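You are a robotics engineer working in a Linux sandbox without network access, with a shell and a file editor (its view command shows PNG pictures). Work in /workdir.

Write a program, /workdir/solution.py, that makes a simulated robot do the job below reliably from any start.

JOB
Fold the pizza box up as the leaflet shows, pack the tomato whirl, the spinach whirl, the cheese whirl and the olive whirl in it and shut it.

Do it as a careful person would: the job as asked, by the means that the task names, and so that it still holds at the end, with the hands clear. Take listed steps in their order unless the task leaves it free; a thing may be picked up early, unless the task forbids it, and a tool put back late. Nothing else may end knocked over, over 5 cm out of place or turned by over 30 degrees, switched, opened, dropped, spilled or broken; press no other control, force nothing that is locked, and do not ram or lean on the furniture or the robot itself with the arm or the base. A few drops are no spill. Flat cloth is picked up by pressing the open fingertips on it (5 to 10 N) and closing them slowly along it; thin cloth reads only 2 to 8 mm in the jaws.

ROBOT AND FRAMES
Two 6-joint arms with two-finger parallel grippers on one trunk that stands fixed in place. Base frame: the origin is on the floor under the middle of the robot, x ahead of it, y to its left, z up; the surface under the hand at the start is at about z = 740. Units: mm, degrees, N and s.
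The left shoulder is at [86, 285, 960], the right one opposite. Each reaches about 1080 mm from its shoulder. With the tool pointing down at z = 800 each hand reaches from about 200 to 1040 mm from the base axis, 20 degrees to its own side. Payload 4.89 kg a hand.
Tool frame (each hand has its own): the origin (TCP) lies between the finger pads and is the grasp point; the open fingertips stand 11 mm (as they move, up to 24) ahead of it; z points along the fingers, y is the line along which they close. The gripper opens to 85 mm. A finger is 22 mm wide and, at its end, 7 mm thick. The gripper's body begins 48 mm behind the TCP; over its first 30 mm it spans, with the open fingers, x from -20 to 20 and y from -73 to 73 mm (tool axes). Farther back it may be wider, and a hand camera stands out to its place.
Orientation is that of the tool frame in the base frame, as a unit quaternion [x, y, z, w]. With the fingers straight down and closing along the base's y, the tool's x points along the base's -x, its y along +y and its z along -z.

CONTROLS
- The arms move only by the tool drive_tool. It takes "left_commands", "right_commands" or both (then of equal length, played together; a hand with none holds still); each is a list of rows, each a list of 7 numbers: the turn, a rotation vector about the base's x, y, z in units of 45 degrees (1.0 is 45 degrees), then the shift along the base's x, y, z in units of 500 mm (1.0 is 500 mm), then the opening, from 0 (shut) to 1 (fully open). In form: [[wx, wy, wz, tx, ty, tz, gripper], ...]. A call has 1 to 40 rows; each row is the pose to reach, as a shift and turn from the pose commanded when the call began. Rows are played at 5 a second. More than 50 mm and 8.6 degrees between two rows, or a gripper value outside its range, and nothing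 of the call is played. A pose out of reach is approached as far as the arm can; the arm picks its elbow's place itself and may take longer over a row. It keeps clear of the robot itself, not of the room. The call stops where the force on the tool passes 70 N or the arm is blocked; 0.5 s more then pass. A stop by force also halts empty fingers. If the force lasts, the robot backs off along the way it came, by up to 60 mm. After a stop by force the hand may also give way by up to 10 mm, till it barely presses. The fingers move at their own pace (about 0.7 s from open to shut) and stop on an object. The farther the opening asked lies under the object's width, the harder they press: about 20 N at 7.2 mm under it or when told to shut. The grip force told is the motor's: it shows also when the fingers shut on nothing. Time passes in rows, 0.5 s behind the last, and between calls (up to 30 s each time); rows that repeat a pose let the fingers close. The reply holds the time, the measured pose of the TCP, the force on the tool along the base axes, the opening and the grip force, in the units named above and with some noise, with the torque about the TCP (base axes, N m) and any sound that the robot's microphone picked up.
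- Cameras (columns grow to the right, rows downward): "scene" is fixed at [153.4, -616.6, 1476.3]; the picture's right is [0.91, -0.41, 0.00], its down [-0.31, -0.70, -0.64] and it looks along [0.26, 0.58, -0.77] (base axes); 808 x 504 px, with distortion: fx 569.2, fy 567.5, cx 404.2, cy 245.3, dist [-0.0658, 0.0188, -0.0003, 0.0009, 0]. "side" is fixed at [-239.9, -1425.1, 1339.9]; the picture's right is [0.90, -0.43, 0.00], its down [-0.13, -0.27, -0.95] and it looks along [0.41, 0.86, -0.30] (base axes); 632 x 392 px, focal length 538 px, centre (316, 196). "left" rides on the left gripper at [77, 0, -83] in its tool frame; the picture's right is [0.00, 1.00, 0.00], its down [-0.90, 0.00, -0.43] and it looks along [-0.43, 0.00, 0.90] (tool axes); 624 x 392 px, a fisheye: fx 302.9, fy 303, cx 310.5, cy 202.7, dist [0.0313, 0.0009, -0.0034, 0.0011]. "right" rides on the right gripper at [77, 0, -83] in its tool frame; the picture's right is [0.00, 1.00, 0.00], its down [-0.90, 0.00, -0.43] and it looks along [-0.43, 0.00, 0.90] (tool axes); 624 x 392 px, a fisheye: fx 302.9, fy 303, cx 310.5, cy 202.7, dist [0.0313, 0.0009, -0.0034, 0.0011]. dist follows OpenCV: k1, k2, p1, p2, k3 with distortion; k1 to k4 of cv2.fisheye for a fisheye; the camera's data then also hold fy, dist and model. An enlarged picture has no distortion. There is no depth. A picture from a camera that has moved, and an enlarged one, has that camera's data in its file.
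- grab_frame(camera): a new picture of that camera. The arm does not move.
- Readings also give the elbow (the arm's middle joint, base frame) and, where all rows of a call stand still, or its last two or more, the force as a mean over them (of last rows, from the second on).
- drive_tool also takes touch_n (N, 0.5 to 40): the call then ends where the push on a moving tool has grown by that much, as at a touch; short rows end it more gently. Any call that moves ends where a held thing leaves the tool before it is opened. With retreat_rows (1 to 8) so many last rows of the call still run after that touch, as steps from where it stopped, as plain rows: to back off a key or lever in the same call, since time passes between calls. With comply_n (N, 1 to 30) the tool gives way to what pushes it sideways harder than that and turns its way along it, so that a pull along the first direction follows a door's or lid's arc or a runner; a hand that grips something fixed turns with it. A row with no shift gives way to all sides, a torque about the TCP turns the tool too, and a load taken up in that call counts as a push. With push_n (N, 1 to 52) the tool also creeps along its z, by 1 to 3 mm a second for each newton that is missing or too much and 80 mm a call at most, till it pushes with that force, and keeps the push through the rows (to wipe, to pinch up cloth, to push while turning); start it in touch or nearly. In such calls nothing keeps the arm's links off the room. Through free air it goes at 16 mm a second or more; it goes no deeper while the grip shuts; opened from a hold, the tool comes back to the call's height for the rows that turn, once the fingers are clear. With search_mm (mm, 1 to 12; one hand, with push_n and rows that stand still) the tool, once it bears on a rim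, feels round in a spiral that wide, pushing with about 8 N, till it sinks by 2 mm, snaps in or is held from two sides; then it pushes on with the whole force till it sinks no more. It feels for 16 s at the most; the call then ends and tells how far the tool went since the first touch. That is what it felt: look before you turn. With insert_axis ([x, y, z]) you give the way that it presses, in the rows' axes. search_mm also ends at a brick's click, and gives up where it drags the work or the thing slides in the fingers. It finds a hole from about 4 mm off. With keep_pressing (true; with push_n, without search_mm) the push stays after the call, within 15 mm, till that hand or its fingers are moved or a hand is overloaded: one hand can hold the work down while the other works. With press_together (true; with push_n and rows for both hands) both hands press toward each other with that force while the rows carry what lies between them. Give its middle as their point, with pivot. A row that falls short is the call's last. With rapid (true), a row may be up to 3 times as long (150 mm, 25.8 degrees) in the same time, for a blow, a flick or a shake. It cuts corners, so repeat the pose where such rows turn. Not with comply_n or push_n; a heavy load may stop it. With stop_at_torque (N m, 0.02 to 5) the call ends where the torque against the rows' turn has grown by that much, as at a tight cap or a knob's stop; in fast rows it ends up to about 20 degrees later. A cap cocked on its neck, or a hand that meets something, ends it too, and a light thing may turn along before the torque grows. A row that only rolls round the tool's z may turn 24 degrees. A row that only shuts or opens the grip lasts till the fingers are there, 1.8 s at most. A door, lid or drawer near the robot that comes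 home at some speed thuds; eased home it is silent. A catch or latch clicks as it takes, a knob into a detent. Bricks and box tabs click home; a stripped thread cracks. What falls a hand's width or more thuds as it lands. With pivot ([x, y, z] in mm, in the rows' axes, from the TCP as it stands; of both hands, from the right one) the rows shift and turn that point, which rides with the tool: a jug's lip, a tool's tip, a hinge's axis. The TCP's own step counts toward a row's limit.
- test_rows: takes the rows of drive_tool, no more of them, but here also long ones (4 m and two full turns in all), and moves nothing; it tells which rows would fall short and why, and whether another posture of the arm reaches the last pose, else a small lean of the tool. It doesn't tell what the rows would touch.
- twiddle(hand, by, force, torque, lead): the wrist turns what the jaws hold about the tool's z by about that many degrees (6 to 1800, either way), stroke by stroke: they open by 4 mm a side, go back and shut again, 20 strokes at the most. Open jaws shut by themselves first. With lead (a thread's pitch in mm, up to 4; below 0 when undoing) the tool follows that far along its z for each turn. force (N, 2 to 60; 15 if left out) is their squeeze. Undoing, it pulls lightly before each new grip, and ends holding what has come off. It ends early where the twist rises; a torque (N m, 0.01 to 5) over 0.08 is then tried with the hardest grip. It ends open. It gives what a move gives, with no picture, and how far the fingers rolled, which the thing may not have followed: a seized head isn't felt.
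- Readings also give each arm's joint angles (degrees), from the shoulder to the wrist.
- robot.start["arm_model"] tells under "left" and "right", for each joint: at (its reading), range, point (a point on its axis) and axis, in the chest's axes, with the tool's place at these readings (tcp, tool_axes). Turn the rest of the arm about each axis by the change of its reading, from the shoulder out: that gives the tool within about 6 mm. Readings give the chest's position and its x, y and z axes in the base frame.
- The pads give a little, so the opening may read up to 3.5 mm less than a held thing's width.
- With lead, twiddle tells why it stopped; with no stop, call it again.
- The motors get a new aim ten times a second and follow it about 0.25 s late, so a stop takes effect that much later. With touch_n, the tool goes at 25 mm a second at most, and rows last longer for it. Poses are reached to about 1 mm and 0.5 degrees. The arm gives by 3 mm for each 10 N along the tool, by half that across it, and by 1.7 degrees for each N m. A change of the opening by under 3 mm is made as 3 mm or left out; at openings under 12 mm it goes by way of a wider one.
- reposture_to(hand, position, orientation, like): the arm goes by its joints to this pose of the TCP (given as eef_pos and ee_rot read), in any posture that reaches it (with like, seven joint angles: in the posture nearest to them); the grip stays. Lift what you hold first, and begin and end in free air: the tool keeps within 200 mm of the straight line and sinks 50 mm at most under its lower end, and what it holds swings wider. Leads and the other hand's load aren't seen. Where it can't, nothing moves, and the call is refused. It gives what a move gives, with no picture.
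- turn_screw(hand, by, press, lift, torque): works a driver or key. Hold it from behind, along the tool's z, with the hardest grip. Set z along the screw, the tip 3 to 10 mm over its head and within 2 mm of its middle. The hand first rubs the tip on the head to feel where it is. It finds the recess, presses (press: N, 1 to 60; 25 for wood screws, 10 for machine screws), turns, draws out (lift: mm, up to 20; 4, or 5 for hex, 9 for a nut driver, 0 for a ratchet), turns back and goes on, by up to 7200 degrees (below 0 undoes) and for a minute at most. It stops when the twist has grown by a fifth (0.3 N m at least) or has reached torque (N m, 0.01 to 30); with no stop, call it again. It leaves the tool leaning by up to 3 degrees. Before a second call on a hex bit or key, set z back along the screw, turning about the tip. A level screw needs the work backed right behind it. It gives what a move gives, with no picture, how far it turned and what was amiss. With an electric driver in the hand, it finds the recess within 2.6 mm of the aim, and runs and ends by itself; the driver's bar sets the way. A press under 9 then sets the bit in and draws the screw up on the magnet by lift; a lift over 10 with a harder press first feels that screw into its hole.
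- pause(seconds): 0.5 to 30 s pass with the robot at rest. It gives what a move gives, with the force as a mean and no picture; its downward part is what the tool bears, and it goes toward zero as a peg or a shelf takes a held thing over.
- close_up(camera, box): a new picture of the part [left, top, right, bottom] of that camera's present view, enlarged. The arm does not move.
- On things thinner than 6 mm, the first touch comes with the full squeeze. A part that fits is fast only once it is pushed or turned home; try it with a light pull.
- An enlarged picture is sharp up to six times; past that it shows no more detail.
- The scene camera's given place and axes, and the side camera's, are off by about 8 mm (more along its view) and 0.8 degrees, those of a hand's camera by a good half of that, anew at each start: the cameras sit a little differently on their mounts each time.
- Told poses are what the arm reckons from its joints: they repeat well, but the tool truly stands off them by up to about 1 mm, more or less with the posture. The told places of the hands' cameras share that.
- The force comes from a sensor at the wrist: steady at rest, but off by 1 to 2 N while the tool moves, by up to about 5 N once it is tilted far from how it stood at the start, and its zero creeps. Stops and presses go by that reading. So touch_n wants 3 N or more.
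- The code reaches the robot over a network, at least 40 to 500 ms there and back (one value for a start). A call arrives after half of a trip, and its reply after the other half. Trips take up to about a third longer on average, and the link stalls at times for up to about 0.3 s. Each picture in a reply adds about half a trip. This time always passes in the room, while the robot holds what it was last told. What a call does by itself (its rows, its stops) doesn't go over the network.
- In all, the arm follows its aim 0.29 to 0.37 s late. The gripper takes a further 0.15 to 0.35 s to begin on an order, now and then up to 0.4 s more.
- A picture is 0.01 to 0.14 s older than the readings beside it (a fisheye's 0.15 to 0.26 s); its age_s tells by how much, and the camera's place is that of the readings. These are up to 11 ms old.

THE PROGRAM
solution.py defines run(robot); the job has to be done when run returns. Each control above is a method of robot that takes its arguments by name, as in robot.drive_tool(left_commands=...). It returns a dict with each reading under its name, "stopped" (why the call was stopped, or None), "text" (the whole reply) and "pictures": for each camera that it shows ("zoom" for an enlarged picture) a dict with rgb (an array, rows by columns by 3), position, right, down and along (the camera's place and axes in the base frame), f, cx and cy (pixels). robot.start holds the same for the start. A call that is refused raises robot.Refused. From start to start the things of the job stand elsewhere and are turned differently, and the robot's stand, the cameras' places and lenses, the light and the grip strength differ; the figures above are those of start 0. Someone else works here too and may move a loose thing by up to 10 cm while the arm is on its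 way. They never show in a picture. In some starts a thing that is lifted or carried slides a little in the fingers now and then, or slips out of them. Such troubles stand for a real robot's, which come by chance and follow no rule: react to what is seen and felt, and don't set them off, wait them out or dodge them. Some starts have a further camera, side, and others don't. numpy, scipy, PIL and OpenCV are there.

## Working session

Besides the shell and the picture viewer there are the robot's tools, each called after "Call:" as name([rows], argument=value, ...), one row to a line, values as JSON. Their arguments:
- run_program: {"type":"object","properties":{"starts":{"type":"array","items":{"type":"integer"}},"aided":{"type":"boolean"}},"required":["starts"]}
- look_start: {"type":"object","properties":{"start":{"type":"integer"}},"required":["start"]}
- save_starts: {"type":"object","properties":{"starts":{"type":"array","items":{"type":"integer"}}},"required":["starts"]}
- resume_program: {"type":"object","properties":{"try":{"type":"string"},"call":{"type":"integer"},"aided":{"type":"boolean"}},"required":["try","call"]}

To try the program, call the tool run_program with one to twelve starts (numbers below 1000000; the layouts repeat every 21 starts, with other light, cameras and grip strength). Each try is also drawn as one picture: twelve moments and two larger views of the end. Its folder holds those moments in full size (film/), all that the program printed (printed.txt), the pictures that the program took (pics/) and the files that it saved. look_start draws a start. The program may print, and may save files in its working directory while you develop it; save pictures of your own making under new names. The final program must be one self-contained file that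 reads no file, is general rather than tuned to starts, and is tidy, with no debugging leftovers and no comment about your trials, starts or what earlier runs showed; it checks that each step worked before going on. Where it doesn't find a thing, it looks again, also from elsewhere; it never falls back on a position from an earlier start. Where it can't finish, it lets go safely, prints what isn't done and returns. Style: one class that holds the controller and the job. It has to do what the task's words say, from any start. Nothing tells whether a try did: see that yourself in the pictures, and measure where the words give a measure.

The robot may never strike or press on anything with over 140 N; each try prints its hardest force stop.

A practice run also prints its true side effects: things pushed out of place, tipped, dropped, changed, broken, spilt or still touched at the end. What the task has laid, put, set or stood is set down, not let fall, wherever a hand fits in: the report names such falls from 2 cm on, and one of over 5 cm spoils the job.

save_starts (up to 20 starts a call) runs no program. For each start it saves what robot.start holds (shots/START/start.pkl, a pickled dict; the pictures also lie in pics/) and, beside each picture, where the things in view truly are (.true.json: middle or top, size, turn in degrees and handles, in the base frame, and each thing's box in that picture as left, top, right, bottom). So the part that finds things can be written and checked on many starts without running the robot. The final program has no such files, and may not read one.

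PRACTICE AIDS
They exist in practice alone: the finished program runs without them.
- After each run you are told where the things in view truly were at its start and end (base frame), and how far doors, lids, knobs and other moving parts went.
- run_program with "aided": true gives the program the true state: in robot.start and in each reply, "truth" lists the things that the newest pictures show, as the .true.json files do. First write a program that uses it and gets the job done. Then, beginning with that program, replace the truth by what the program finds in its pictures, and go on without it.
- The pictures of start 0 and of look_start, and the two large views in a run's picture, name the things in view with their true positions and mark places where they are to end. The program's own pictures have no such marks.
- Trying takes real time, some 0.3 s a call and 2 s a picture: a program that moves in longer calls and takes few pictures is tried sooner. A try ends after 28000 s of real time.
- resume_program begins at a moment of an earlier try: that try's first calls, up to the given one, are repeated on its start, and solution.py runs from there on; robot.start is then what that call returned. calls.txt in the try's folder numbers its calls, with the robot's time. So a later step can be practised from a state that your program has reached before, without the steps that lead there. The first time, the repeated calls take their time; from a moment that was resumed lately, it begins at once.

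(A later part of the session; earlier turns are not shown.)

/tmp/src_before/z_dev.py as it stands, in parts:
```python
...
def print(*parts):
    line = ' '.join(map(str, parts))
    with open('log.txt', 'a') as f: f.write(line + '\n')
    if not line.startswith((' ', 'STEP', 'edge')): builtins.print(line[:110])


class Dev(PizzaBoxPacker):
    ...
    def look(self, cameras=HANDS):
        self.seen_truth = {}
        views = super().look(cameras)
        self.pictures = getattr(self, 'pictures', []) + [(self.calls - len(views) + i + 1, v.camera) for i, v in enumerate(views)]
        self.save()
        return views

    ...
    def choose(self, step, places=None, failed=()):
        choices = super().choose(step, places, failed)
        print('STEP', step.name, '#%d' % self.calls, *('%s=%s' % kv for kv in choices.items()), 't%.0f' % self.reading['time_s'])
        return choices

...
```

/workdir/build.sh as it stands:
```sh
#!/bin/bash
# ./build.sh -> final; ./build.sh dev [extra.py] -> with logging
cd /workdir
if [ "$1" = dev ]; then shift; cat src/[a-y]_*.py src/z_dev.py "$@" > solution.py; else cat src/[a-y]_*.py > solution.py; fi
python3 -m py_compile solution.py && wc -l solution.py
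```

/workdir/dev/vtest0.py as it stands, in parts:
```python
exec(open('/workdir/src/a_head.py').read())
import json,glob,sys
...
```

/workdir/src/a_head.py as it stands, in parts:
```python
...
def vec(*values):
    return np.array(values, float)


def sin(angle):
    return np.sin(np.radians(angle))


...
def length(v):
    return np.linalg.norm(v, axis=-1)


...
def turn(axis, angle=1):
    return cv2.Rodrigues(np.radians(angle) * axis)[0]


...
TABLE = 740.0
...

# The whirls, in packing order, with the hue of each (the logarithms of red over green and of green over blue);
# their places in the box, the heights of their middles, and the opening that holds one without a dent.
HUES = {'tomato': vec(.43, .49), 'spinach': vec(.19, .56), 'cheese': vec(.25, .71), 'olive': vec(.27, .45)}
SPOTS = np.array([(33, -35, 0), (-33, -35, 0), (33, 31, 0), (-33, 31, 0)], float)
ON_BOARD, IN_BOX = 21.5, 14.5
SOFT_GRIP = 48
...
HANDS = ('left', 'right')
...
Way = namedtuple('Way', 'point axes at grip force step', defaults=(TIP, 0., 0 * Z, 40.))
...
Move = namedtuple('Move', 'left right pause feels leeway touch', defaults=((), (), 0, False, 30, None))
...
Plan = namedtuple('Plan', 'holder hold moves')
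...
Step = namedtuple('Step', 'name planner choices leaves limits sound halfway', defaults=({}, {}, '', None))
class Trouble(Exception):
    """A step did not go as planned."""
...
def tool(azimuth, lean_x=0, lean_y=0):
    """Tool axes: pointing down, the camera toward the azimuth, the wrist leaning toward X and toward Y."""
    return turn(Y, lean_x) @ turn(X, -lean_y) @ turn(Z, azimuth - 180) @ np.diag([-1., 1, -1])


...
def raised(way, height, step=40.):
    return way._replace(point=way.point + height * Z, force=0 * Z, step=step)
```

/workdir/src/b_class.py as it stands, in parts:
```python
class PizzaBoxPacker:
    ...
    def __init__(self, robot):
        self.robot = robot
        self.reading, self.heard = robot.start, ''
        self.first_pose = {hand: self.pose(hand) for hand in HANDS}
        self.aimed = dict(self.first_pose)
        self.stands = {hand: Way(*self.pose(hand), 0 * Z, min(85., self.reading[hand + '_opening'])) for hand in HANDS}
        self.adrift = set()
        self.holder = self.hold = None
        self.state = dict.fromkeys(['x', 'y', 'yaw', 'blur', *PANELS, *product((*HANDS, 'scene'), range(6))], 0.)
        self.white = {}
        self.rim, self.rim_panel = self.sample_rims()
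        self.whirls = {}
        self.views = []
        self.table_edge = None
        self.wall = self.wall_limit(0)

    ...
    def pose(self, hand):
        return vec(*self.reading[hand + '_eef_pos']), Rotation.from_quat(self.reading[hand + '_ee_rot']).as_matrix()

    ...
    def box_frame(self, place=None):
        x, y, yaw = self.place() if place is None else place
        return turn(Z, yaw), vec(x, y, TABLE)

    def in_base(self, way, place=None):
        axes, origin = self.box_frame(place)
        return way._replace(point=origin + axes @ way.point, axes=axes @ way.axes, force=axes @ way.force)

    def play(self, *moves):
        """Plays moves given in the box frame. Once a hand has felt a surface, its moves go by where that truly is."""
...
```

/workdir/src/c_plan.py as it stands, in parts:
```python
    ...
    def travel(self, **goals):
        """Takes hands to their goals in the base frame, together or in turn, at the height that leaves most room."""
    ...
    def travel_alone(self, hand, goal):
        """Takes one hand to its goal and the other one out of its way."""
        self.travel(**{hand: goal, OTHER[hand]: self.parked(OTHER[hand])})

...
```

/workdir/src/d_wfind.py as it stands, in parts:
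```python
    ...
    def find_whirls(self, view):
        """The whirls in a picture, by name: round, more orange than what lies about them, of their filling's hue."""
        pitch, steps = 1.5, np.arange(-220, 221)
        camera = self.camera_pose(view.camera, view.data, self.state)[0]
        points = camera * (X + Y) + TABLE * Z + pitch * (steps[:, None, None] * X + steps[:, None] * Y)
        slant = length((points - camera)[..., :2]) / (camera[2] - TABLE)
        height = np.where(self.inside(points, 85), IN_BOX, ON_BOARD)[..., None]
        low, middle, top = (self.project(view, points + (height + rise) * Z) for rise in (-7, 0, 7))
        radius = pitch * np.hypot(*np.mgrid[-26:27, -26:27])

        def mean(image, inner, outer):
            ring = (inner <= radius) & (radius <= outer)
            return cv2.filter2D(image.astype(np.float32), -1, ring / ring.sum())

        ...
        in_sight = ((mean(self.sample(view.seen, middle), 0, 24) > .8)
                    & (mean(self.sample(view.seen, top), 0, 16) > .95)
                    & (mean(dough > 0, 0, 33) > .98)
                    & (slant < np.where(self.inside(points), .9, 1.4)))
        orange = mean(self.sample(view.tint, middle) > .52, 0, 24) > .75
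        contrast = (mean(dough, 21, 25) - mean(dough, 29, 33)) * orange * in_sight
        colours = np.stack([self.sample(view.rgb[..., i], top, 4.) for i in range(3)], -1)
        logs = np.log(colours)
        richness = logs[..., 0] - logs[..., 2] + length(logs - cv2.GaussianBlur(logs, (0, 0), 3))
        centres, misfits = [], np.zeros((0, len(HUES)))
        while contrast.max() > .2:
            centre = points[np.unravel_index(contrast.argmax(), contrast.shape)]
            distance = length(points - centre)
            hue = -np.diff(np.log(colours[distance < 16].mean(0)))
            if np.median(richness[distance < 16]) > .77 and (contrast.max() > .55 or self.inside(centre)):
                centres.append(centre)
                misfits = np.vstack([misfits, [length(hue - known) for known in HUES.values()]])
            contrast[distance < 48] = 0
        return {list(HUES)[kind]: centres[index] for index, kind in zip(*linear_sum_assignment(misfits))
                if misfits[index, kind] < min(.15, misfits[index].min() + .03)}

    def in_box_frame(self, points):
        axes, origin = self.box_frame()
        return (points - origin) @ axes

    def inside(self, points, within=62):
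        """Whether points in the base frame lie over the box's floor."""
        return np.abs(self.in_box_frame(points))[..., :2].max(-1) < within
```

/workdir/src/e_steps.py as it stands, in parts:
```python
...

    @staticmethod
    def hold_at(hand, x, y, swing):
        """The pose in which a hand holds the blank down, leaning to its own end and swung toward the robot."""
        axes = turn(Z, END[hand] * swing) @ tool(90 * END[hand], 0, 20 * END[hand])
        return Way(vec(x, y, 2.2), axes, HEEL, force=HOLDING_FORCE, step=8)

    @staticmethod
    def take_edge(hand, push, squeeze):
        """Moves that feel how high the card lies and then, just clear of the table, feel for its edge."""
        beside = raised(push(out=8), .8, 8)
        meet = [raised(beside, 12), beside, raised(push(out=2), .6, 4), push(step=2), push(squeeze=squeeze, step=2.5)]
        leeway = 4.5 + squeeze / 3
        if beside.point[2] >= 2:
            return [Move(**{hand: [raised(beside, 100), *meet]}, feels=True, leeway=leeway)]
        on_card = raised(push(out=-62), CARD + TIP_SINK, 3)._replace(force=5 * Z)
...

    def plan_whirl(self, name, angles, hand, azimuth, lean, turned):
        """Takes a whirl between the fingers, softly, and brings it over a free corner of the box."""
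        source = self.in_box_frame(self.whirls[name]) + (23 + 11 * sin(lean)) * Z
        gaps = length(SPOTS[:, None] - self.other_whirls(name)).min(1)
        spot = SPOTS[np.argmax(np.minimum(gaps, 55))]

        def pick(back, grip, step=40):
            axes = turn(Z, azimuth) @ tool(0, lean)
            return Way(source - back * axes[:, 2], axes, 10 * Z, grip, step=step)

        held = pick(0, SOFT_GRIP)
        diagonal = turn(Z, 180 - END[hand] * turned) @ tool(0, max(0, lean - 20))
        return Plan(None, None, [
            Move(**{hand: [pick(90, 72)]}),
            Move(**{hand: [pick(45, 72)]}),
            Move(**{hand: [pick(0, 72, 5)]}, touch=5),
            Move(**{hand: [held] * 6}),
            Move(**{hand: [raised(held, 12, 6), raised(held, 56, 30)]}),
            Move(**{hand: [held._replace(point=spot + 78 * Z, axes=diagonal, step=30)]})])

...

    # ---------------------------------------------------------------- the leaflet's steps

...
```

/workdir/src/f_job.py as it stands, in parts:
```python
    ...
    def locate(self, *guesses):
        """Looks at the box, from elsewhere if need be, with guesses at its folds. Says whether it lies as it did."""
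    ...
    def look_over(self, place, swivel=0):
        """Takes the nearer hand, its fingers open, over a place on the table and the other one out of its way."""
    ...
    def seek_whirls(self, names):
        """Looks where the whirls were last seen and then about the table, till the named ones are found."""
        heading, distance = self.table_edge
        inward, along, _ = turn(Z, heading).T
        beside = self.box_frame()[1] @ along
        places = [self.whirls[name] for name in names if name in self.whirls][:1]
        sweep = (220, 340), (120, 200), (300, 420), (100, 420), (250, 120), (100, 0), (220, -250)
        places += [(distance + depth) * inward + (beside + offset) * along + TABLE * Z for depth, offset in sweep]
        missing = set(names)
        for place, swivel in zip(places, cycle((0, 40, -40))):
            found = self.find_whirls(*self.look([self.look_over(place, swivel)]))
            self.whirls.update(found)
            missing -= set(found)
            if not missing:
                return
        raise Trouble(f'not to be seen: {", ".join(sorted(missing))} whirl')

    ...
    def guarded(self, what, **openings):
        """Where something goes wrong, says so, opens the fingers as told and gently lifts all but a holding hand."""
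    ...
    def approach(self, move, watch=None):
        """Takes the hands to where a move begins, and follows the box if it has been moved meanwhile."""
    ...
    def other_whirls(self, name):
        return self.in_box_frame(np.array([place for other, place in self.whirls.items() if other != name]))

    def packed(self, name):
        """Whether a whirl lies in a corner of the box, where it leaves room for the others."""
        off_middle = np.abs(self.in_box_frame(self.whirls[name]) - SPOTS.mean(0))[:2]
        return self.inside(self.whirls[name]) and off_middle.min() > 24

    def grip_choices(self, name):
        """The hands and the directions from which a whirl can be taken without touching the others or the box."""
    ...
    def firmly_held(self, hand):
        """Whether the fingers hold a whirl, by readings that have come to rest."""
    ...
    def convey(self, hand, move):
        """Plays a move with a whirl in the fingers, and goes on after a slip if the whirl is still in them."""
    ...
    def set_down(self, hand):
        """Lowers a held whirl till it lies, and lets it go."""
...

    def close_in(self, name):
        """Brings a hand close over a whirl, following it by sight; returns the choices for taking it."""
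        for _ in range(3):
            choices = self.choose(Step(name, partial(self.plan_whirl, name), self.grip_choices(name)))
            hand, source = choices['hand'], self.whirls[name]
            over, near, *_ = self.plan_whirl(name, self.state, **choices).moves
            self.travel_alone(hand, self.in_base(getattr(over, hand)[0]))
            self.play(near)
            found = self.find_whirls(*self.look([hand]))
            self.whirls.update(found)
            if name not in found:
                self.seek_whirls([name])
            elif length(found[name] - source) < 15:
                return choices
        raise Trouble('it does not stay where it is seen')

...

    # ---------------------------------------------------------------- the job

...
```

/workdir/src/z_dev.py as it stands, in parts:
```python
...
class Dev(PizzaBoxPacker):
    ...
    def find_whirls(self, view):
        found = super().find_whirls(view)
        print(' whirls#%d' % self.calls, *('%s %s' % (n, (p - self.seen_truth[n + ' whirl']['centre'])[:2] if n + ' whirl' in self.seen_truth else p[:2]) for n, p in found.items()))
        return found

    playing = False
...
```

```bash
cd /workdir && python3 - <<'E'
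import re
def sub(f,a,b):
    s=open(f).read(); assert s.count(a)==1,(f,a,s.count(a)); open(f,'w').write(s.replace(a,b))
sub('src/a_head.py','''# The whirls, in packing order, with the hue of each (the logarithms of red over green and of green over blue);
# their places in the box, the heights of their middles, and the opening that holds one without a dent.
HUES = {'tomato': vec(.43, .49), 'spinach': vec(.19, .56), 'cheese': vec(.25, .71), 'olive': vec(.27, .45)}
SPOTS = np.array([(33, -35, 0), (-33, -35, 0), (33, 31, 0), (-33, 31, 0)], float)
''','''# The whirls, in packing order, with the hue of each (the logarithms of red over green and of green over blue) and
# that of their plain undersides; their places in the box and a free one before it, the heights of their middles,
# and the opening that holds one without a dent.
HUES = {'tomato': vec(.43, .49), 'spinach': vec(.19, .56), 'cheese': vec(.25, .71), 'olive': vec(.27, .45)}
UNDERSIDE_HUE = vec(.29, .54)
SPOTS = np.array([(33, -35, 0), (-33, -35, 0), (33, 31, 0), (-33, 31, 0)], float)
TURNING_SPOT = 160 * Y
''')
sub('src/b_class.py','''        self.whirls = {}
''','''        self.whirls = {}
        self.handled = self.face_down = None
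''')
sub('src/d_wfind.py','''        """The whirls in a picture, by name: round, more orange than what lies about them, of their filling's hue."""
''','''        """The whirls in a picture, by name, and the plain undersides: round, more orange than what lies about them."""
''')
sub('src/d_wfind.py','''        richness = logs[..., 0] - logs[..., 2] + length(logs - cv2.GaussianBlur(logs, (0, 0), 3))
        centres, misfits = [], np.zeros((0, len(HUES)))
''','''        pattern = length(logs - cv2.GaussianBlur(logs, (0, 0), 3))
        richness = logs[..., 0] - logs[..., 2] + pattern
        centres, undersides, misfits = [], [], np.zeros((0, len(HUES)))
''')
sub('src/d_wfind.py','''                centres.append(centre)
                misfits = np.vstack([misfits, [length(hue - known) for known in HUES.values()]])
''','''                if np.median(pattern[distance < 16]) < .08 and length(hue - UNDERSIDE_HUE) < .1:
                    undersides.append(centre)
                else:
                    centres.append(centre)
                    misfits = np.vstack([misfits, [length(hue - known) for known in HUES.values()]])
''')
sub('src/d_wfind.py','''                if misfits[index, kind] < min(.15, misfits[index].min() + .03)}
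''','''                if misfits[index, kind] < min(.15, misfits[index].min() + .03)}, undersides

    def note_whirls(self, view):
        """Takes note of the whirls in a picture and returns their names. One on its face is the one last handled."""
        found, undersides = self.find_whirls(view)
        if self.handled in found:
            self.face_down = None
        elif self.handled and undersides:
            self.face_down, found[self.handled] = self.handled, undersides[0]
        self.whirls.update(found)
        return set(found)
''')
sub('src/f_job.py','''            found = self.find_whirls(*self.look([self.look_over(place, swivel)]))
            self.whirls.update(found)
            missing -= set(found)
''','''            missing -= self.note_whirls(*self.look([self.look_over(place, swivel)]))
''')
sub('src/f_job.py','''        """Whether a whirl lies in a corner of the box, where it leaves room for the others."""
        off_middle = np.abs(self.in_box_frame(self.whirls[name]) - SPOTS.mean(0))[:2]
        return self.inside(self.whirls[name]) and off_middle.min() > 24
''','''        """Whether a whirl lies face up in a corner of the box, where it leaves room for the others."""
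        off_middle = np.abs(self.in_box_frame(self.whirls[name]) - SPOTS.mean(0))[:2]
        return name != self.face_down and self.inside(self.whirls[name]) and off_middle.min() > 24

    def free_corner(self, name):
        gaps = length(SPOTS[:, None] - self.other_whirls(name)).min(1)
        return SPOTS[np.argmax(np.minimum(gaps, 55))]
''')
s=open('src/f_job.py').read()
a=s.index('    def close_in(self, name):'); b=s.index('    # ---------------------------------------------------------------- the job')
s=s[:a]+'''    def close_in(self, name, spot):
        """Brings a hand close over a whirl, following it by sight; returns the choices for taking it to a spot."""
        step = Step(name, partial(self.plan_whirl, name, spot), None)
        for _ in range(3):
            choices = self.choose(step._replace(choices=self.grip_choices(name)))
            hand, source = choices['hand'], self.whirls[name]
            over, near, *_ = step.planner(self.state, **choices).moves
            self.travel_alone(hand, self.in_base(getattr(over, hand)[0]))
            self.play(near)
            if name not in self.note_whirls(*self.look([hand])):
                self.seek_whirls([name])
            elif length(self.whirls[name] - source) < 15:
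                return choices
        raise Trouble('it does not stay where it is seen')

    def carry(self, name, spot):
        """Takes a whirl to a spot, looking before it sets it down. If that cannot be done, puts it back."""
        choices = self.close_in(name, spot)
        hand, source, self.handled = choices['hand'], self.whirls[name], name
        over, near, down, grip, lift, bring = self.plan_whirl(name, spot, self.state, **choices).moves
        hover = self.in_base(getattr(over, hand)[0])
        self.play(near, down)
        try:
            for move in (grip, lift, bring):
                self.convey(hand, move)
            if not self.locate():
                self.approach(bring)
            self.convey(hand, bring)
        except Trouble:
            if self.firmly_held(hand):
                self.travel(**{hand: hover._replace(point=source + 80 * Z, grip=SOFT_GRIP)})
                self.set_down(hand)
            raise
        else:
            self.set_down(hand)
        finally:
            self.whirls[name] = self.pose(hand)[0] * (X + Y) + TABLE * Z

    def turn_over(self, name):
        """Lays a whirl that has fallen on its face before the box, and turns it face up there."""
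        self.carry(name, TURNING_SPOT)
        choices = self.choose(Step(name, self.plan_turn_over, dict(hand=HANDS, azimuth=(-90, -75, -105))))
        hand, moves = choices['hand'], self.plan_turn_over(self.state, **choices).moves
        with self.guarded(f'turning the {name} whirl over', **{hand: 68}):
            self.travel_alone(hand, self.in_base(getattr(moves[0], hand)[0]))
            for move in moves:
                if getattr(move, hand)[0].grip == SOFT_GRIP:
                    self.convey(hand, move)
                else:
                    self.play(move)
        self.seek_whirls([name])
        if self.face_down:
            raise Trouble('it still lies on its face')

    def pack(self, name):
        """Packs a whirl, and sees to it that those before it still lie as they should."""
        names = list(HUES)[:list(HUES).index(name) + 1]
        for _ in range(7):
            with self.guarded(f'{name} whirl'):
                if self.face_down:
                    self.turn_over(self.face_down)
                self.carry(name, self.free_corner(name))
            hand = self.look_over(self.box_frame()[1])
            self.locate()
            found = self.note_whirls(self.views[HANDS.index(hand)])
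            if set(names) - found:
                self.seek_whirls([other for other in names if other not in found])
            name = next((other for other in names if not self.packed(other)), None)
            if not name:
                return
        raise Trouble('it does not get into the box')

'''+s[b:]
open('src/f_job.py','w').write(s)
sub('src/e_steps.py','''    def plan_whirl(self, name, angles, hand, azimuth, lean, turned):
        """Takes a whirl between the fingers, softly, and brings it over a free corner of the box."""
        source = self.in_box_frame(self.whirls[name]) + (23 + 11 * sin(lean)) * Z
        gaps = length(SPOTS[:, None] - self.other_whirls(name)).min(1)
        spot = SPOTS[np.argmax(np.minimum(gaps, 55))]
''','''    def plan_whirl(self, name, spot, angles, hand, azimuth, lean, turned):
        """Takes a whirl between the fingers, softly, and brings it over a spot."""
        source = self.in_box_frame(self.whirls[name]) + (23 + 11 * sin(lean)) * Z
''')
s=open('src/e_steps.py').read()
a=s.index('    @staticmethod\n    def plan_turn_over'); b=s.index("    # ---------------------------------------------------------------- the leaflet's steps")
s=s[:a]+'''    @staticmethod
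    def plan_turn_over(angles, hand, azimuth):
        """Turns a whirl on the table over by two quarter turns, standing it on its rim in between."""
        axes = [turn(Z, azimuth) @ tool(0, lean) for lean in np.linspace(-55, 35, 7)]
        moves = []
        for start, end, lying in ((11.5, 28, axes[0]), (27, 12.5, axes[-1])):
            arc = [Way(TURNING_SPOT + 42 * Z, turned, 10 * Z - 8 * Z @ lying, SOFT_GRIP) for turned in axes]
            taken, laid = raised(arc[0], start - 42, 8), raised(arc[-1], end - 42, 5)
            coming = arc[::-1] if moves else [raised(taken, 100), raised(taken, 30)]
            moves += [[way._replace(grip=68) for way in (*coming, taken)], [taken] * 6,
                      [arc[0]._replace(step=8), *arc, laid], [laid._replace(grip=68)] * 6]
        return Plan(None, None, [Move(**{hand: ways}) for ways in (*moves, [raised(moves[-1][0], 100, 15)])])

'''+s[b:]
open('src/e_steps.py','w').write(s)
sub('src/z_dev.py','''        found = super().find_whirls(view)
''','''        found, under = super().find_whirls(view)
        if under: print(' undersides', *under)
''')
sub('src/z_dev.py','''in found.items()))
        return found
''','''in found.items()))
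        return found, under
''')
E
./build.sh; grep -n "whirl" runs/063_start10/log.txt | head -30; cat dev/k17.py 2>/dev/null | head -30; ls dev
```

```text
1409 solution.py
2: whirls#11 tomato [ 1.2 -2.3] cheese [-0.3 -1.8] spinach [ 0.7 -0.8] olive [-0.8 -1.3]
153: whirls#229 tomato [ 0.2 -3. ] cheese [ 0.2 -1. ] spinach [-0.3 -0. ] olive [-7.8 -9.5]
162: whirls#246 tomato [-0.2 -1.5] olive [-0.7 -1. ]
165: whirls#249 spinach [-0.  -0.5] olive [-0.  -2.5] cheese [-2.5  0. ]
176: whirls#270 tomato [ 0.6 -1.1] olive [ 0.1 -0.6] spinach [ 1.1 -1.1]
179: whirls#273 cheese [-0.5 -0.5] olive [-1.  -1.5]
190: whirls#292 cheese [ 0.8 -2. ] tomato [-0.2 -1. ] olive [ 0.8 -2. ] spinach [ 0.3 -2.5]
193: whirls#295 olive [ 0.4 -3.5]
202: whirls#312 cheese [-0.  -1.3] olive [-0.5 -1.8] tomato [ 0.5 -1.8] spinach [ 1.  -1.8]
def go_on(job):
    job.work(job.steps['near side'])
    print('done')
b1.py
e1.py
e2.py
e3.py
e4.py
e5.py
e6.py
f1.py
f2.py
f3.py
g1.py
g2.py
g3.py
g4.py
g5.py
g6.py
h1.py
h2.py
h3.py
h4.py
h5.py
k1.py
k10.py
k11.py
k12.py
k13.py
k14.py
k15.py
k16.py
k17.py
k18.py
k19.py
k2.py
k3.py
k4.py
k5.py
k6.py
k7.py
k8.py
k9.py
lib0.py
lib1.py
lib2.py
mont.py
off.py
offl.py
p1.py
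sec.sh
steps.sh
t1.py
t10.py
t11.py
t12.py
t13.py
t14.py
t15.py
t16.py
t17.py
t18.py
t19.py
t2.py
t20.py
t21.py
t22.py
t23.py
t24.py
t25.py
t26.py
t27.py
t28.py
t29.py
t3.py
t30.py
t31.py
t32.py
t33.py
t34.py
t35.py
t4.py
t5.py
t6.py
t7.py
t8.py
t9.py
vtest0.py
w1.py
w2.py
```

```bash
cd /workdir && cat > dev/k20.py <<'E'
def go_on(job):
    job.pack('tomato')
    print('--- flipping on purpose')
    try:
        job.turn_over('spinach')
    except Trouble as t:
        print('expected:', t)
    print('face down', job.face_down)
    job.pack('spinach')
    print('face down', job.face_down)
E
./res.sh dev/k20.py 063_start10:225 063_start0:241 065_start424:252 065_start438:225 065_start431:251 065_start427:237 063_start13:217; grep -n "fit#225" -B3 -A3 runs/063_start10/log.txt | cut -c1-200
```

```text
1550 solution.py
146-  #220 r [-0.2 -0.9  0.6] [ 0.2 -2.3  0.4] o3.0 g24.3 lid=-4 nbe=96 nw=75 [ 0.3 -0.9  0.2]
147-  #221 r [-0.5  1.5 -1. ] [ 0.8  7.8 -3.2] o3.0 g23.9 lid=17 ns=89 nw=60 [-0.2 -1.  -0.3]
148-  #222 r [-0.4  0.2 -0.2] [ 0.8  2.5 -2. ] o44.8 g0.0 fbe=94 nw=54 [-0.2 -1.  -0.3]
149: fit#225 0.84 [595.9 -87.5   4.9] err [ 0.3  0.6 -0.1] fw=90/89 wt=91/90 iw=104/89 bw=39/? lid=11/10 fla=93/92 fs=91/89 ffe=83/90 fbe=90/? fw=48/? ns=87/89 nfe=79/90 nbe=91/? nw=53/54 t540
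150: fit#225 0.83 [595.8 -87.4   4.9] err [ 0.2  0.7 -0. ] fw=90/89 wt=91/90 iw=104/89 bw=40/? lid=10/10 fla=93/92 fs=91/89 ffe=83/90 fbe=90/? fw=48/? ns=87/89 nfe=79/90 nbe=91/? nw=53/54 t540
151-STEP tomato #225 hand=left azimuth=180 lean=0 turned=45 t540
152-  #228 l [-0.4  0.2  0.2] [-0.5  0.1 -0.1] o71.8 g0.0  
153- whirls#229 tomato [ 0.2 -3. ] cheese [ 0.2 -1. ] spinach [-0.3 -0. ] olive [-7.8 -9.5]
```

Call:
resume_program(try="063_start10", call=225, aided=true)

```text
start 10: the program ran to its end; ended at 766 s after 114 calls; force stops 0; side effects: none; picture: runs/076_start10/film.png
truly, at the start (base frame, mm): pizza box middle [784.0, -76.0, 741.0], turned 178.0 degrees; tomato whirl middle [630.0, 301.0, 761.0], turned 76.0 degrees; pizza box inside top [783.0, -78.0, 743.0], turned 178.0 degrees; spinach whirl middle [608.0, 217.0, 761.0], turned 146.0 degrees; cheese whirl middle [717.0, 278.0, 761.0], turned -144.0 degrees; olive whirl middle [695.0, 195.0, 761.0], turned -74.0 degrees; pizza box right back ear middle [675.0, -183.0, 741.0], turned to 0.0 degrees (shut 90.0, open 0.0); pizza box right side middle [678.0, -73.0, 741.0], turned to 0.0 degrees (shut 90.0, open 0.0); cooling board middle [662.0, 248.0, 745.0], turned 76.0 degrees; pizza box right lid wing middle [682.0, -292.0, 741.0], turned to 0.0 degrees (shut 90.0, open 0.0); pizza box right front ear middle [681.0, 40.0, 741.0], turned to -0.0 degrees (shut 90.0, open 0.0); pizza box back wall middle [780.0, -187.0, 741.0], turned to -0.0 degrees (shut 90.0, open 0.0); pizza box lid middle [777.0, -292.0, 741.0], turned to 0.0 degrees (shut 90.0, open 0.0); pizza box front wall middle [787.0, 35.0, 741.0], turned to -0.0 degrees (shut 90.0, open 0.0); pizza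 box inner wall middle [788.0, 89.0, 741.0], turned to 0.0 degrees (shut 90.0, open 0.0); pizza box wall top middle [787.0, 62.0, 741.0], turned to -0.0 degrees (shut 90.0, open 0.0)
truly, at the end (base frame, mm): pizza box middle [594.0, -87.0, 741.0], turned -175.0 degrees; tomato whirl middle [630.0, -118.0, 754.0], turned 31.0 degrees; pizza box inside top [594.0, -89.0, 743.0], turned -175.0 degrees; spinach whirl middle [569.0, -128.0, 754.0], turned 125.0 degrees; cheese whirl middle [717.0, 278.0, 761.0], turned -144.0 degrees; olive whirl middle [695.0, 195.0, 761.0], turned -74.0 degrees; pizza box wall top middle [586.0, -4.0, 790.0], turned to 90.3 degrees (shut 90.0, open 0.0); pizza box inner wall middle [587.0, -8.0, 766.0], turned to 88.8 degrees (shut 90.0, open 0.0); pizza box right side middle [512.0, -94.0, 766.0], turned to 89.2 degrees (shut 90.0, open 0.0); pizza box front wall middle [586.0, -1.0, 766.0], turned to 89.4 degrees (shut 90.0, open 0.0); pizza box right front ear middle [534.0, -9.0, 766.0], turned to 89.6 degrees (shut 90.0, open 0.0); pizza box left front ear middle [639.0, 1.0, 766.0], turned to 89.6 degrees (shut 90.0, open 0.0); pizza box left side middle [675.0, -80.0, 766.0], turned to 89.2 degrees (shut 90.0, open 0.0); pizza box right back ear middle [546.0, -172.0, 766.0], turned to 95.7 degrees (shut 90.0, open 0.0); pizza box left back ear middle [656.0, -163.0, 766.0], turned to 94.3 degrees (shut 90.0, open 0.0); pizza box back wall middle [603.0, -192.0, 757.0], turned to 39.8 degrees (shut 90.0, open 0.0)
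truly, parts that move: pizza box right back ear turns from 90 (shut) to 0 (open) degrees: 0 at the start, -28.3 to 163.5 on the way, 95.7 at the end; pizza box right side turns from 90 (shut) to 0 (open) degrees: 0 at the start, 0 to 146.9 on the way, 89.2 at the end; pizza box right lid wing turns from 90 (shut) to 0 (open) degrees: 0 at the start, 0 to 101.1 on the way, 54.2 at the end; pizza box right front ear turns from 90 (shut) to 0 (open) degrees: -0 at the start, -28.4 to 147.8 on the way, 89.6 at the end; pizza box back wall turns from 90 (shut) to 0 (open) degrees: -0 at the start, -1.3 to 83.3 on the way, 39.8 at the end; pizza box lid turns from 90 (shut) to 0 (open) degrees: 0 at the start, -4.4 to 17.2 on the way, 9.7 at the end; pizza box front wall turns from 90 (shut) to 0 (open) degrees: -0 at the start, -0 to 90.6 on the way, 89.4 at the end; pizza box inner wall turns from 90 (shut) to 0 (open) degrees: 0 at the start, 0 to 108.7 on the way, 88.8 at the end
--- flipping on purpose
expected: it still lies on its face
face down spinach
face down None
```

```bash
cd /workdir && cut -c1-170 runs/076_start10/log.txt | grep -v "fit#"
```

```text
STEP tomato #225 hand=left azimuth=180 lean=0 turned=45 t0
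  #228 l [-0.7  0.3  0.1] [-0.8 -0.3 -0.7] o71.8 g0.1  
 whirls#229 tomato [-0.3 -1.6] cheese [-0.3 -1.1] spinach [ 0.7 -0.1] olive [-8.3 -9.6]
  #230 l [-0.1  0.4  0.1] [-0.7  0.2 -0.9] o71.8 g0.0  
  #231 l [-0.7  0.4  0.2] [-0.6 -0.1 -0.2] o71.8 g0.0  
  #232 l [-0.7  0.4  0.4] [-0.7 -0.4  0.5] o48.6 g1.3  
  #234 l [-1.2  0.1  0.1] [-1.   0.5 -0.9] o48.6 g1.6  
  #236 l [-0.6  0.3  0. ] [-0.6  0.4 -0.7] o48.6 g2.1 bw=40 fs=89 fbe=94 fw=45 ns=89 [ 1.8 -0.4 -0.2]
  #240 l [-0.9  0.2 -0.3] [-0.6  0.2 -0.6] o48.6 g1.8 lid=10 [ 1.   0.4 -0.1]
 whirls#246 tomato [-0.1 -0.6] olive [ 0.9 -1.6]
--- flipping on purpose
STEP spinach #246 hand=left azimuth=180 lean=0 turned=45 t580
  #248 l [-0.6  0.8  0.2] [-0.7  0.4 -0.4] o72.6 g0.0  [ 0.9  0.2 -0.1]
 whirls#249 spinach [ 0.9 -0.9] olive [-0.6 -2.9] cheese [-3.1 -0.4]
  #250 l [-0.5  1.4  0.3] [-0.5  0.1 -0.4] o72.6 g0.1  [ 0.9  0.2 -0.1]
  #251 l [-1.   0.4 -0.1] [-0.7  0.1  0. ] o72.6 g0.1  [ 0.9  0.2 -0.1]
   >> stopped in row 6 (left hand): the held thing left the tool; the commanded pose is now the measured one
  #252 l [-1.   0.5  0. ] [-0.9  0.3 -0.3] o48.6 g0.6  [ 0.9  0.2 -0.1]
  #254 l [ 0.  -0.1  0.1] [-0.8  0.3 -0.8] o49.0 g1.0  [ 0.9  0.2 -0.1]
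  #256 l [-0.3  0.2 -0.2] [-0.7  0.1 -1. ] o49.0 g1.2  [ 0.9  0.2 -0.1]
  #258 l [-0.2 -0.7  0.2] [-1.   0.2 -0.7] o49.0 g0.6 ns=89 [ 0.8  0.1 -0. ]
  #262 l [-0.2  0.1  0.3] [-0.6  0.1 -1.2] o49.0 g1.1  [0.5 1.5 0.2]
STEP spinach #265 hand=left azimuth=-90 t612
  #267 l [ 0.2 -0.2  0.1] [-2.2  0.9 -0.4] o68.0 g0.0  [0.5 1.5 0.2]
  #268 l [ 0.2 -0.1  0.4] [-2.2  0.9  1.1] o48.6 g2.0  [0.5 1.5 0.2]
  #270 l [ 0.4 -0.5  1.7] [-0.7  0.1  3.4] o48.6 g2.6  [0.5 1.5 0.2]
  #272 l [ 0.5 -0.2 -0.2] [-0.1  0.1 -0.3] o68.4 g0.0  [0.5 1.5 0.2]
  #273 l [0.3 0.2 0.1] [-2.4  0.5  0. ] o68.4 g0.1  [0.5 1.5 0.2]
   >> stopped in row 6 (left hand): the held thing left the tool; the commanded pose is now the measured one
  #274 l [0.2 0.2 0.2] [-2.4  0.4 -0.4] o48.6 g0.7  [0.5 1.5 0.2]
  #276 l [0.2 0.2 0.2] [-2.2  0.3 -0.1] o48.6 g0.6  [0.5 1.5 0.2]
  #278 l [0.6 0.4 0.5] [-0.3  0.3  0.7] o48.6 g0.7  [0.5 1.5 0.2]
  #281 l [ 0.3  0.6 -0.6] [-0.6 -0.2 -0.3] o68.8 g0.0  [0.5 1.5 0.2]
  #282 l [-0.  -0.4  0.1] [-0.3 -0.2 -1.3] o68.8 g0.0  [0.5 1.5 0.2]
 undersides [577.3  75.9 740. ]
 whirls#284 cheese [-0.2 -1.1] olive [-0.7 -2.1]
expected: it still lies on its face
face down spinach
STEP spinach #284 hand=left azimuth=180 lean=0 turned=45 t660
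  #286 l [ 0.3  0.4 -0.2] [-0.8  0.6 -0.2] o72.6 g0.1  [0.5 1.5 0.2]
 undersides [576.1  74.9 740. ]
 whirls#287
  #288 l [-0.4  0.5 -0.3] [-0.6  0.7 -0.2] o72.6 g0.2  [0.5 1.5 0.2]
  #289 l [0.2 0.2 0.2] [-0.8  0.3 -0.2] o72.6 g0.0  [0.5 1.5 0.2]
   >> stopped in row 6 (left hand): the held thing left the tool; the commanded pose is now the measured one
  #290 l [ 0.3  0.2 -0.3] [-1.2  0.5 -0.7] o48.6 g1.6  [0.5 1.5 0.2]
  #292 l [ 0.3  0.2 -0.1] [-1.   0.4 -0.4] o48.6 g0.9  [0.5 1.5 0.2]
  #294 l [-0.3  0.7 -0.2] [-1.1  0.2 -0.1] o48.6 g1.1  [0.5 1.5 0.2]
  #296 l [-0.2  0.6 -0.2] [-0.6  0.5 -0.7] o48.6 g1.5  [0.5 1.5 0.2]
  #300 l [-0.1  0.2 -0.2] [-0.9  0.8 -0.8] o48.6 g1.2  [0.5 2.1 0.2]
STEP spinach #303 hand=left azimuth=-90 t692
  #305 l [ 0.3 -0.2 -0.3] [-2.3  0.3 -0.3] o67.6 g0.1  [0.5 2.1 0.2]
  #306 l [0.3 0.  0. ] [-2.   0.9  0.9] o48.6 g2.0  [0.5 2.1 0.2]
  #308 l [ 0.4 -0.1  0.9] [0.5 0.3 2.4] o48.6 g1.9  [0.5 2.1 0.2]
  #310 l [ 0.1 -0.1 -0.5] [ 0.   0.  -0.1] o68.4 g0.1  [0.5 2.1 0.2]
  #311 l [ 0.4 -0.   0.3] [-1.9  0.3 -0.1] o68.4 g0.1  [0.5 2.1 0.2]
  #312 l [ 0.4  0.2 -0.7] [-1.6  0.3  1.8] o47.9 g1.6  [0.5 2.1 0.2]
  #314 l [ 0.3 -0.  -0.3] [0.3 0.6 0.3] o47.9 g1.4  [0.5 2.1 0.2]
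  #316 l [ 0.2 -0.  -0.3] [ 0.2  0.2 -0.5] o68.0 g0.1  [0.5 2.1 0.2]
  #317 l [ 0.1  0.3 -0.5] [-0.6  0.2 -0.6] o68.0 g0.1  [0.5 2.1 0.2]
 whirls#319 cheese [-0.1 -1.3] spinach [-2.6  1.2] olive [-0.6 -2.3]
STEP spinach #319 hand=left azimuth=180 lean=0 turned=45 t735
  #321 l [ 0.4 -0.3  0.1] [-0.9  0.4 -0.6] o71.8 g0.1  [0.5 2.1 0.2]
 whirls#322 spinach [-5.8 -1.5]
  #323 l [ 0.4 -0.3  0.1] [-0.9 -0.  -0.1] o71.8 g0.1  [0.5 2.1 0.2]
  #324 l [-0.  -0.1  0.2] [-0.9  0.3 -0.4] o71.8 g0.0  [0.5 2.1 0.2]
  #325 l [-0.1 -0.1  0.4] [-0.8  0.1  0.7] o48.3 g0.5  [0.5 2.1 0.2]
  #327 l [-0.  -0.2 -0.2] [-0.8 -0.1 -0.7] o47.9 g0.8  [0.5 2.1 0.2]
  #329 l [ 0.2 -0.6 -0.3] [-1.1  0.2 -0.8] o48.3 g1.5 bw=40 fbe=94 nbe=96 [0.4 2.  0.1]
  #333 l [-0.1  0.2 -0.6] [-0.8  0.3 -0.6] o47.9 g0.8  [-0.5  0.1  0.1]
   >> stopped in row 13 (left hand): the force on the tool changed by as much as was asked; the commanded pose now lies on the row's line, as far along as the tool got
 whirls#339 tomato [ 0.8 -1.7] olive [ 0.3 -1.2] spinach [ 0.3 -0.7]
face down None
```

View /workdir/runs/076_start10/film.png

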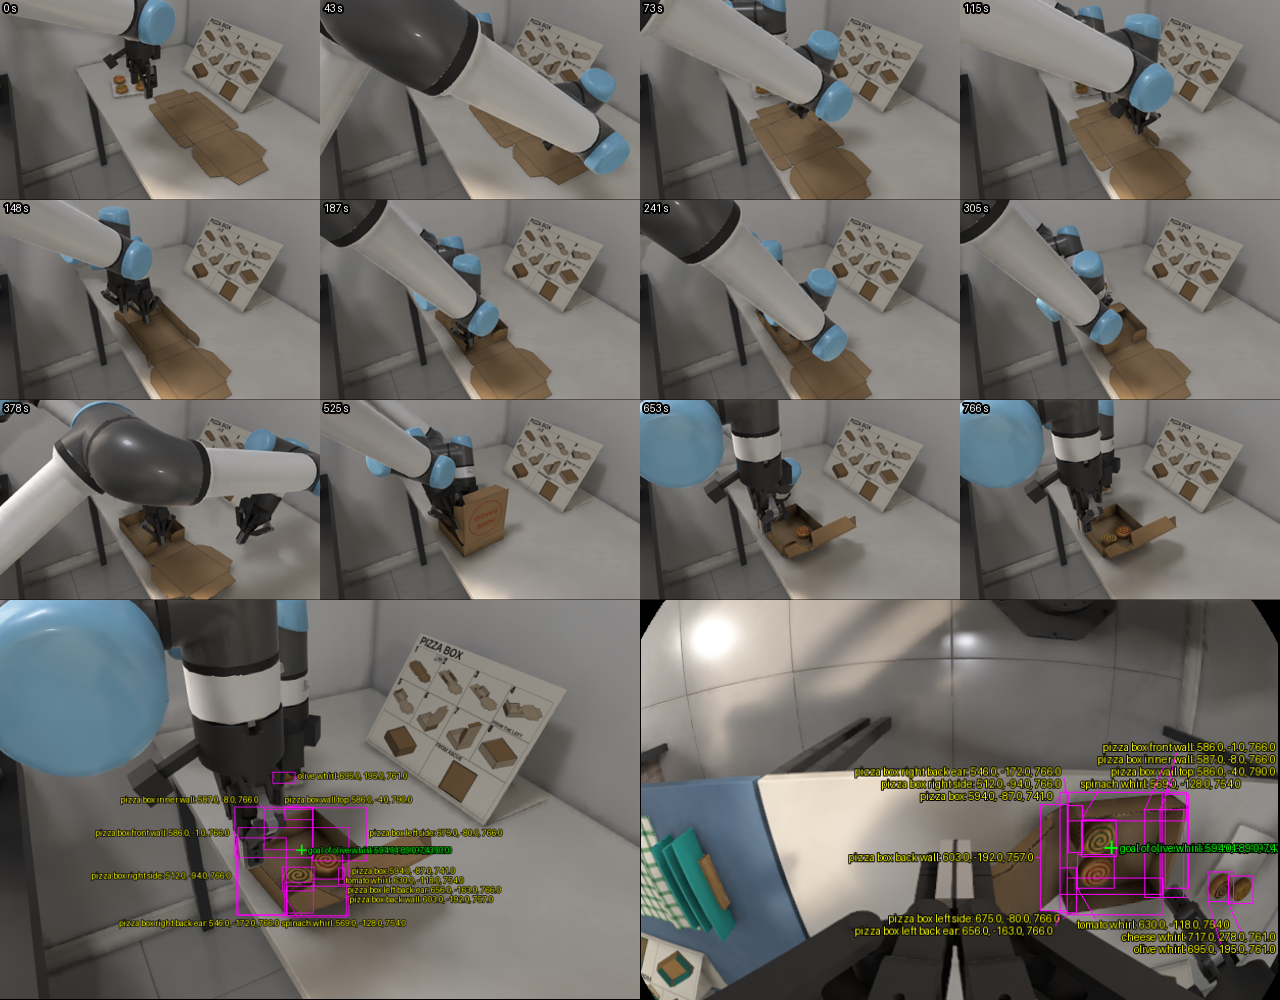

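Call:
resume_program(try="065_start424", call=252, aided=true)

```text
start 424: the program ran to its end; ended at 907 s after 118 calls; force stops 0; side effects: none; picture: runs/077_start424/film.png
truly, at the start (base frame, mm): pizza box middle [592.0, -3.0, 741.0], turned -164.0 degrees; tomato whirl middle [688.0, 440.0, 761.0], turned 69.0 degrees; pizza box inside top [592.0, -4.0, 743.0], turned -164.0 degrees; spinach whirl middle [657.0, 360.0, 761.0], turned 139.0 degrees; cheese whirl middle [772.0, 408.0, 761.0], turned -151.0 degrees; olive whirl middle [741.0, 328.0, 761.0], turned -81.0 degrees; pizza box right side middle [490.0, -31.0, 741.0], turned to 0.0 degrees (shut 90.0, open 0.0); pizza box back wall middle [622.0, -109.0, 741.0], turned to -0.0 degrees (shut 90.0, open 0.0); pizza box right back ear middle [520.0, -137.0, 741.0], turned to 0.0 degrees (shut 90.0, open 0.0); pizza box left side middle [694.0, 26.0, 741.0], turned to 0.0 degrees (shut 90.0, open 0.0); pizza box left back ear middle [723.0, -81.0, 741.0], turned to 0.0 degrees (shut 90.0, open 0.0); pizza box front wall middle [562.0, 104.0, 741.0], turned to -0.0 degrees (shut 90.0, open 0.0); pizza box right front ear middle [460.0, 78.0, 741.0], turned to -0.0 degrees (shut 90.0, open 0.0); pizza box lid middle [650.0, -211.0, 741.0], turned to 0.0 degrees (shut 90.0, open 0.0); pizza box right lid wing middle [559.0, -240.0, 741.0], turned to 0.0 degrees (shut 90.0, open 0.0); pizza box wall top middle [555.0, 131.0, 741.0], turned to -0.0 degrees (shut 90.0, open 0.0)
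truly, at the end (base frame, mm): pizza box middle [492.0, 88.0, 741.0], turned -173.0 degrees; tomato whirl middle [529.0, 59.0, 754.0], turned 7.0 degrees; pizza box inside top [493.0, 87.0, 743.0], turned -173.0 degrees; spinach whirl middle [469.0, 47.0, 754.0], turned 83.0 degrees; cheese whirl middle [772.0, 408.0, 761.0], turned -151.0 degrees; olive whirl middle [741.0, 328.0, 761.0], turned -81.0 degrees; pizza box wall top middle [482.0, 171.0, 790.0], turned to 90.4 degrees (shut 90.0, open 0.0); pizza box inner wall middle [482.0, 167.0, 766.0], turned to 88.8 degrees (shut 90.0, open 0.0); pizza box right side middle [411.0, 78.0, 766.0], turned to 89.2 degrees (shut 90.0, open 0.0); pizza box front wall middle [481.0, 175.0, 766.0], turned to 89.4 degrees (shut 90.0, open 0.0); pizza box right front ear middle [429.0, 164.0, 766.0], turned to 89.6 degrees (shut 90.0, open 0.0); pizza box left front ear middle [534.0, 178.0, 766.0], turned to 89.6 degrees (shut 90.0, open 0.0); pizza box left side middle [573.0, 99.0, 766.0], turned to 89.2 degrees (shut 90.0, open 0.0); pizza box right back ear middle [448.0, 1.0, 766.0], turned to 95.6 degrees (shut 90.0, open 0.0); pizza box left back ear middle [557.0, 15.0, 766.0], turned to 93.5 degrees (shut 90.0, open 0.0); pizza box back wall middle [506.0, -16.0, 757.0], turned to 39.8 degrees (shut 90.0, open 0.0)
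truly, parts that move: pizza box right side turns from 90 (shut) to 0 (open) degrees: 0 at the start, 0 to 146.8 on the way, 89.2 at the end; pizza box back wall turns from 90 (shut) to 0 (open) degrees: -0 at the start, -0.8 to 84.2 on the way, 39.8 at the end; pizza box right back ear turns from 90 (shut) to 0 (open) degrees: 0 at the start, -27.9 to 162.4 on the way, 95.6 at the end; pizza box left side turns from 90 (shut) to 0 (open) degrees: 0 at the start, 0 to 146 on the way, 89.2 at the end; pizza box left back ear turns from 90 (shut) to 0 (open) degrees: 0 at the start, -27.4 to 159 on the way, 93.5 at the end; pizza box front wall turns from 90 (shut) to 0 (open) degrees: -0 at the start, -0.1 to 90.6 on the way, 89.4 at the end; pizza box right front ear turns from 90 (shut) to 0 (open) degrees: -0 at the start, -27.9 to 148 on the way, 89.6 at the end; pizza box lid turns from 90 (shut) to 0 (open) degrees: 0 at the start, -5.6 to 20.1 on the way, 6.8 at the end
--- flipping on purpose
expected: it still lies on its face
face down spinach
face down None
```

Call:
resume_program(try="065_start438", call=225, aided=true)

```text
start 438: the program ran to its end; ended at 765 s after 125 calls; force stops 0; side effects: none; picture: runs/078_start438/film.png
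truly, at the start (base frame, mm): pizza box middle [809.0, 62.0, 741.0], turned 166.0 degrees; tomato whirl middle [979.0, 296.0, 761.0], turned -96.0 degrees; pizza box inside top [809.0, 60.0, 743.0], turned 166.0 degrees; spinach whirl middle [988.0, 382.0, 761.0], turned -26.0 degrees; cheese whirl middle [889.0, 306.0, 761.0], turned 44.0 degrees; olive whirl middle [899.0, 392.0, 761.0], turned 114.0 degrees; pizza box right back ear middle [681.0, -21.0, 741.0], turned to 0.0 degrees (shut 90.0, open 0.0); pizza box right lid wing middle [665.0, -129.0, 741.0], turned to 0.0 degrees (shut 90.0, open 0.0); pizza box right side middle [707.0, 86.0, 741.0], turned to 0.0 degrees (shut 90.0, open 0.0); pizza box back wall middle [784.0, -46.0, 741.0], turned to -0.0 degrees (shut 90.0, open 0.0); pizza box lid middle [759.0, -149.0, 741.0], turned to 0.0 degrees (shut 90.0, open 0.0); pizza box lid flap middle [735.0, -247.0, 741.0], turned to 0.0 degrees (shut 90.0, open 0.0); pizza box right front ear middle [733.0, 196.0, 741.0], turned to -0.0 degrees (shut 90.0, open 0.0); pizza box left lid wing middle [851.0, -174.0, 741.0], turned to 0.0 degrees (shut 90.0, open 0.0); pizza box left back ear middle [886.0, -70.0, 741.0], turned to 0.0 degrees (shut 90.0, open 0.0); pizza box front wall middle [835.0, 169.0, 741.0], turned to -0.0 degrees (shut 90.0, open 0.0)
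truly, at the end (base frame, mm): pizza box middle [719.0, 59.0, 741.0], turned -179.0 degrees; tomato whirl middle [754.0, 26.0, 754.0], turned -143.0 degrees; pizza box inside top [719.0, 58.0, 743.0], turned -179.0 degrees; spinach whirl middle [693.0, 20.0, 754.0], turned -43.0 degrees; cheese whirl middle [889.0, 306.0, 761.0], turned 44.0 degrees; olive whirl middle [899.0, 392.0, 761.0], turned 114.0 degrees; pizza box wall top middle [717.0, 143.0, 790.0], turned to 89.7 degrees (shut 90.0, open 0.0); pizza box right side middle [637.0, 57.0, 766.0], turned to 89.2 degrees (shut 90.0, open 0.0); pizza box inner wall middle [717.0, 139.0, 766.0], turned to 89.4 degrees (shut 90.0, open 0.0); pizza box front wall middle [717.0, 146.0, 766.0], turned to 89.4 degrees (shut 90.0, open 0.0); pizza box right front ear middle [664.0, 142.0, 766.0], turned to 89.6 degrees (shut 90.0, open 0.0); pizza box left side middle [800.0, 61.0, 766.0], turned to 89.2 degrees (shut 90.0, open 0.0); pizza box left front ear middle [769.0, 144.0, 766.0], turned to 89.6 degrees (shut 90.0, open 0.0); pizza box right back ear middle [666.0, -24.0, 766.0], turned to 93.2 degrees (shut 90.0, open 0.0); pizza box left back ear middle [776.0, -20.0, 766.0], turned to 96.0 degrees (shut 90.0, open 0.0); pizza box back wall middle [721.0, -46.0, 757.0], turned to 39.9 degrees (shut 90.0, open 0.0)
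truly, parts that move: pizza box right back ear turns from 90 (shut) to 0 (open) degrees: 0 at the start, -27.9 to 159 on the way, 93.2 at the end; pizza box right lid wing turns from 90 (shut) to 0 (open) degrees: 0 at the start, -0.7 to 102.4 on the way, 59 at the end; pizza box right side turns from 90 (shut) to 0 (open) degrees: 0 at the start, 0 to 146.8 on the way, 89.2 at the end; pizza box back wall turns from 90 (shut) to 0 (open) degrees: -0 at the start, -0.7 to 83.6 on the way, 39.9 at the end; pizza box lid turns from 90 (shut) to 0 (open) degrees: 0 at the start, -3.3 to 18.3 on the way, 9.9 at the end; pizza box lid flap turns from 90 (shut) to 0 (open) degrees: 0 at the start, 0 to 155.7 on the way, 91.4 at the end; pizza box right front ear turns from 90 (shut) to 0 (open) degrees: -0 at the start, -27.9 to 148.6 on the way, 89.6 at the end; pizza box left lid wing turns from 90 (shut) to 0 (open) degrees: 0 at the start, 0 to 101.3 on the way, 52.4 at the end
tomato whirl: stopped in row 10 (left hand): the force on the tool changed by as much as was asked; the comman
--- flipping on purpose
expected: it still lies on its face
face down spinach
face down None
```

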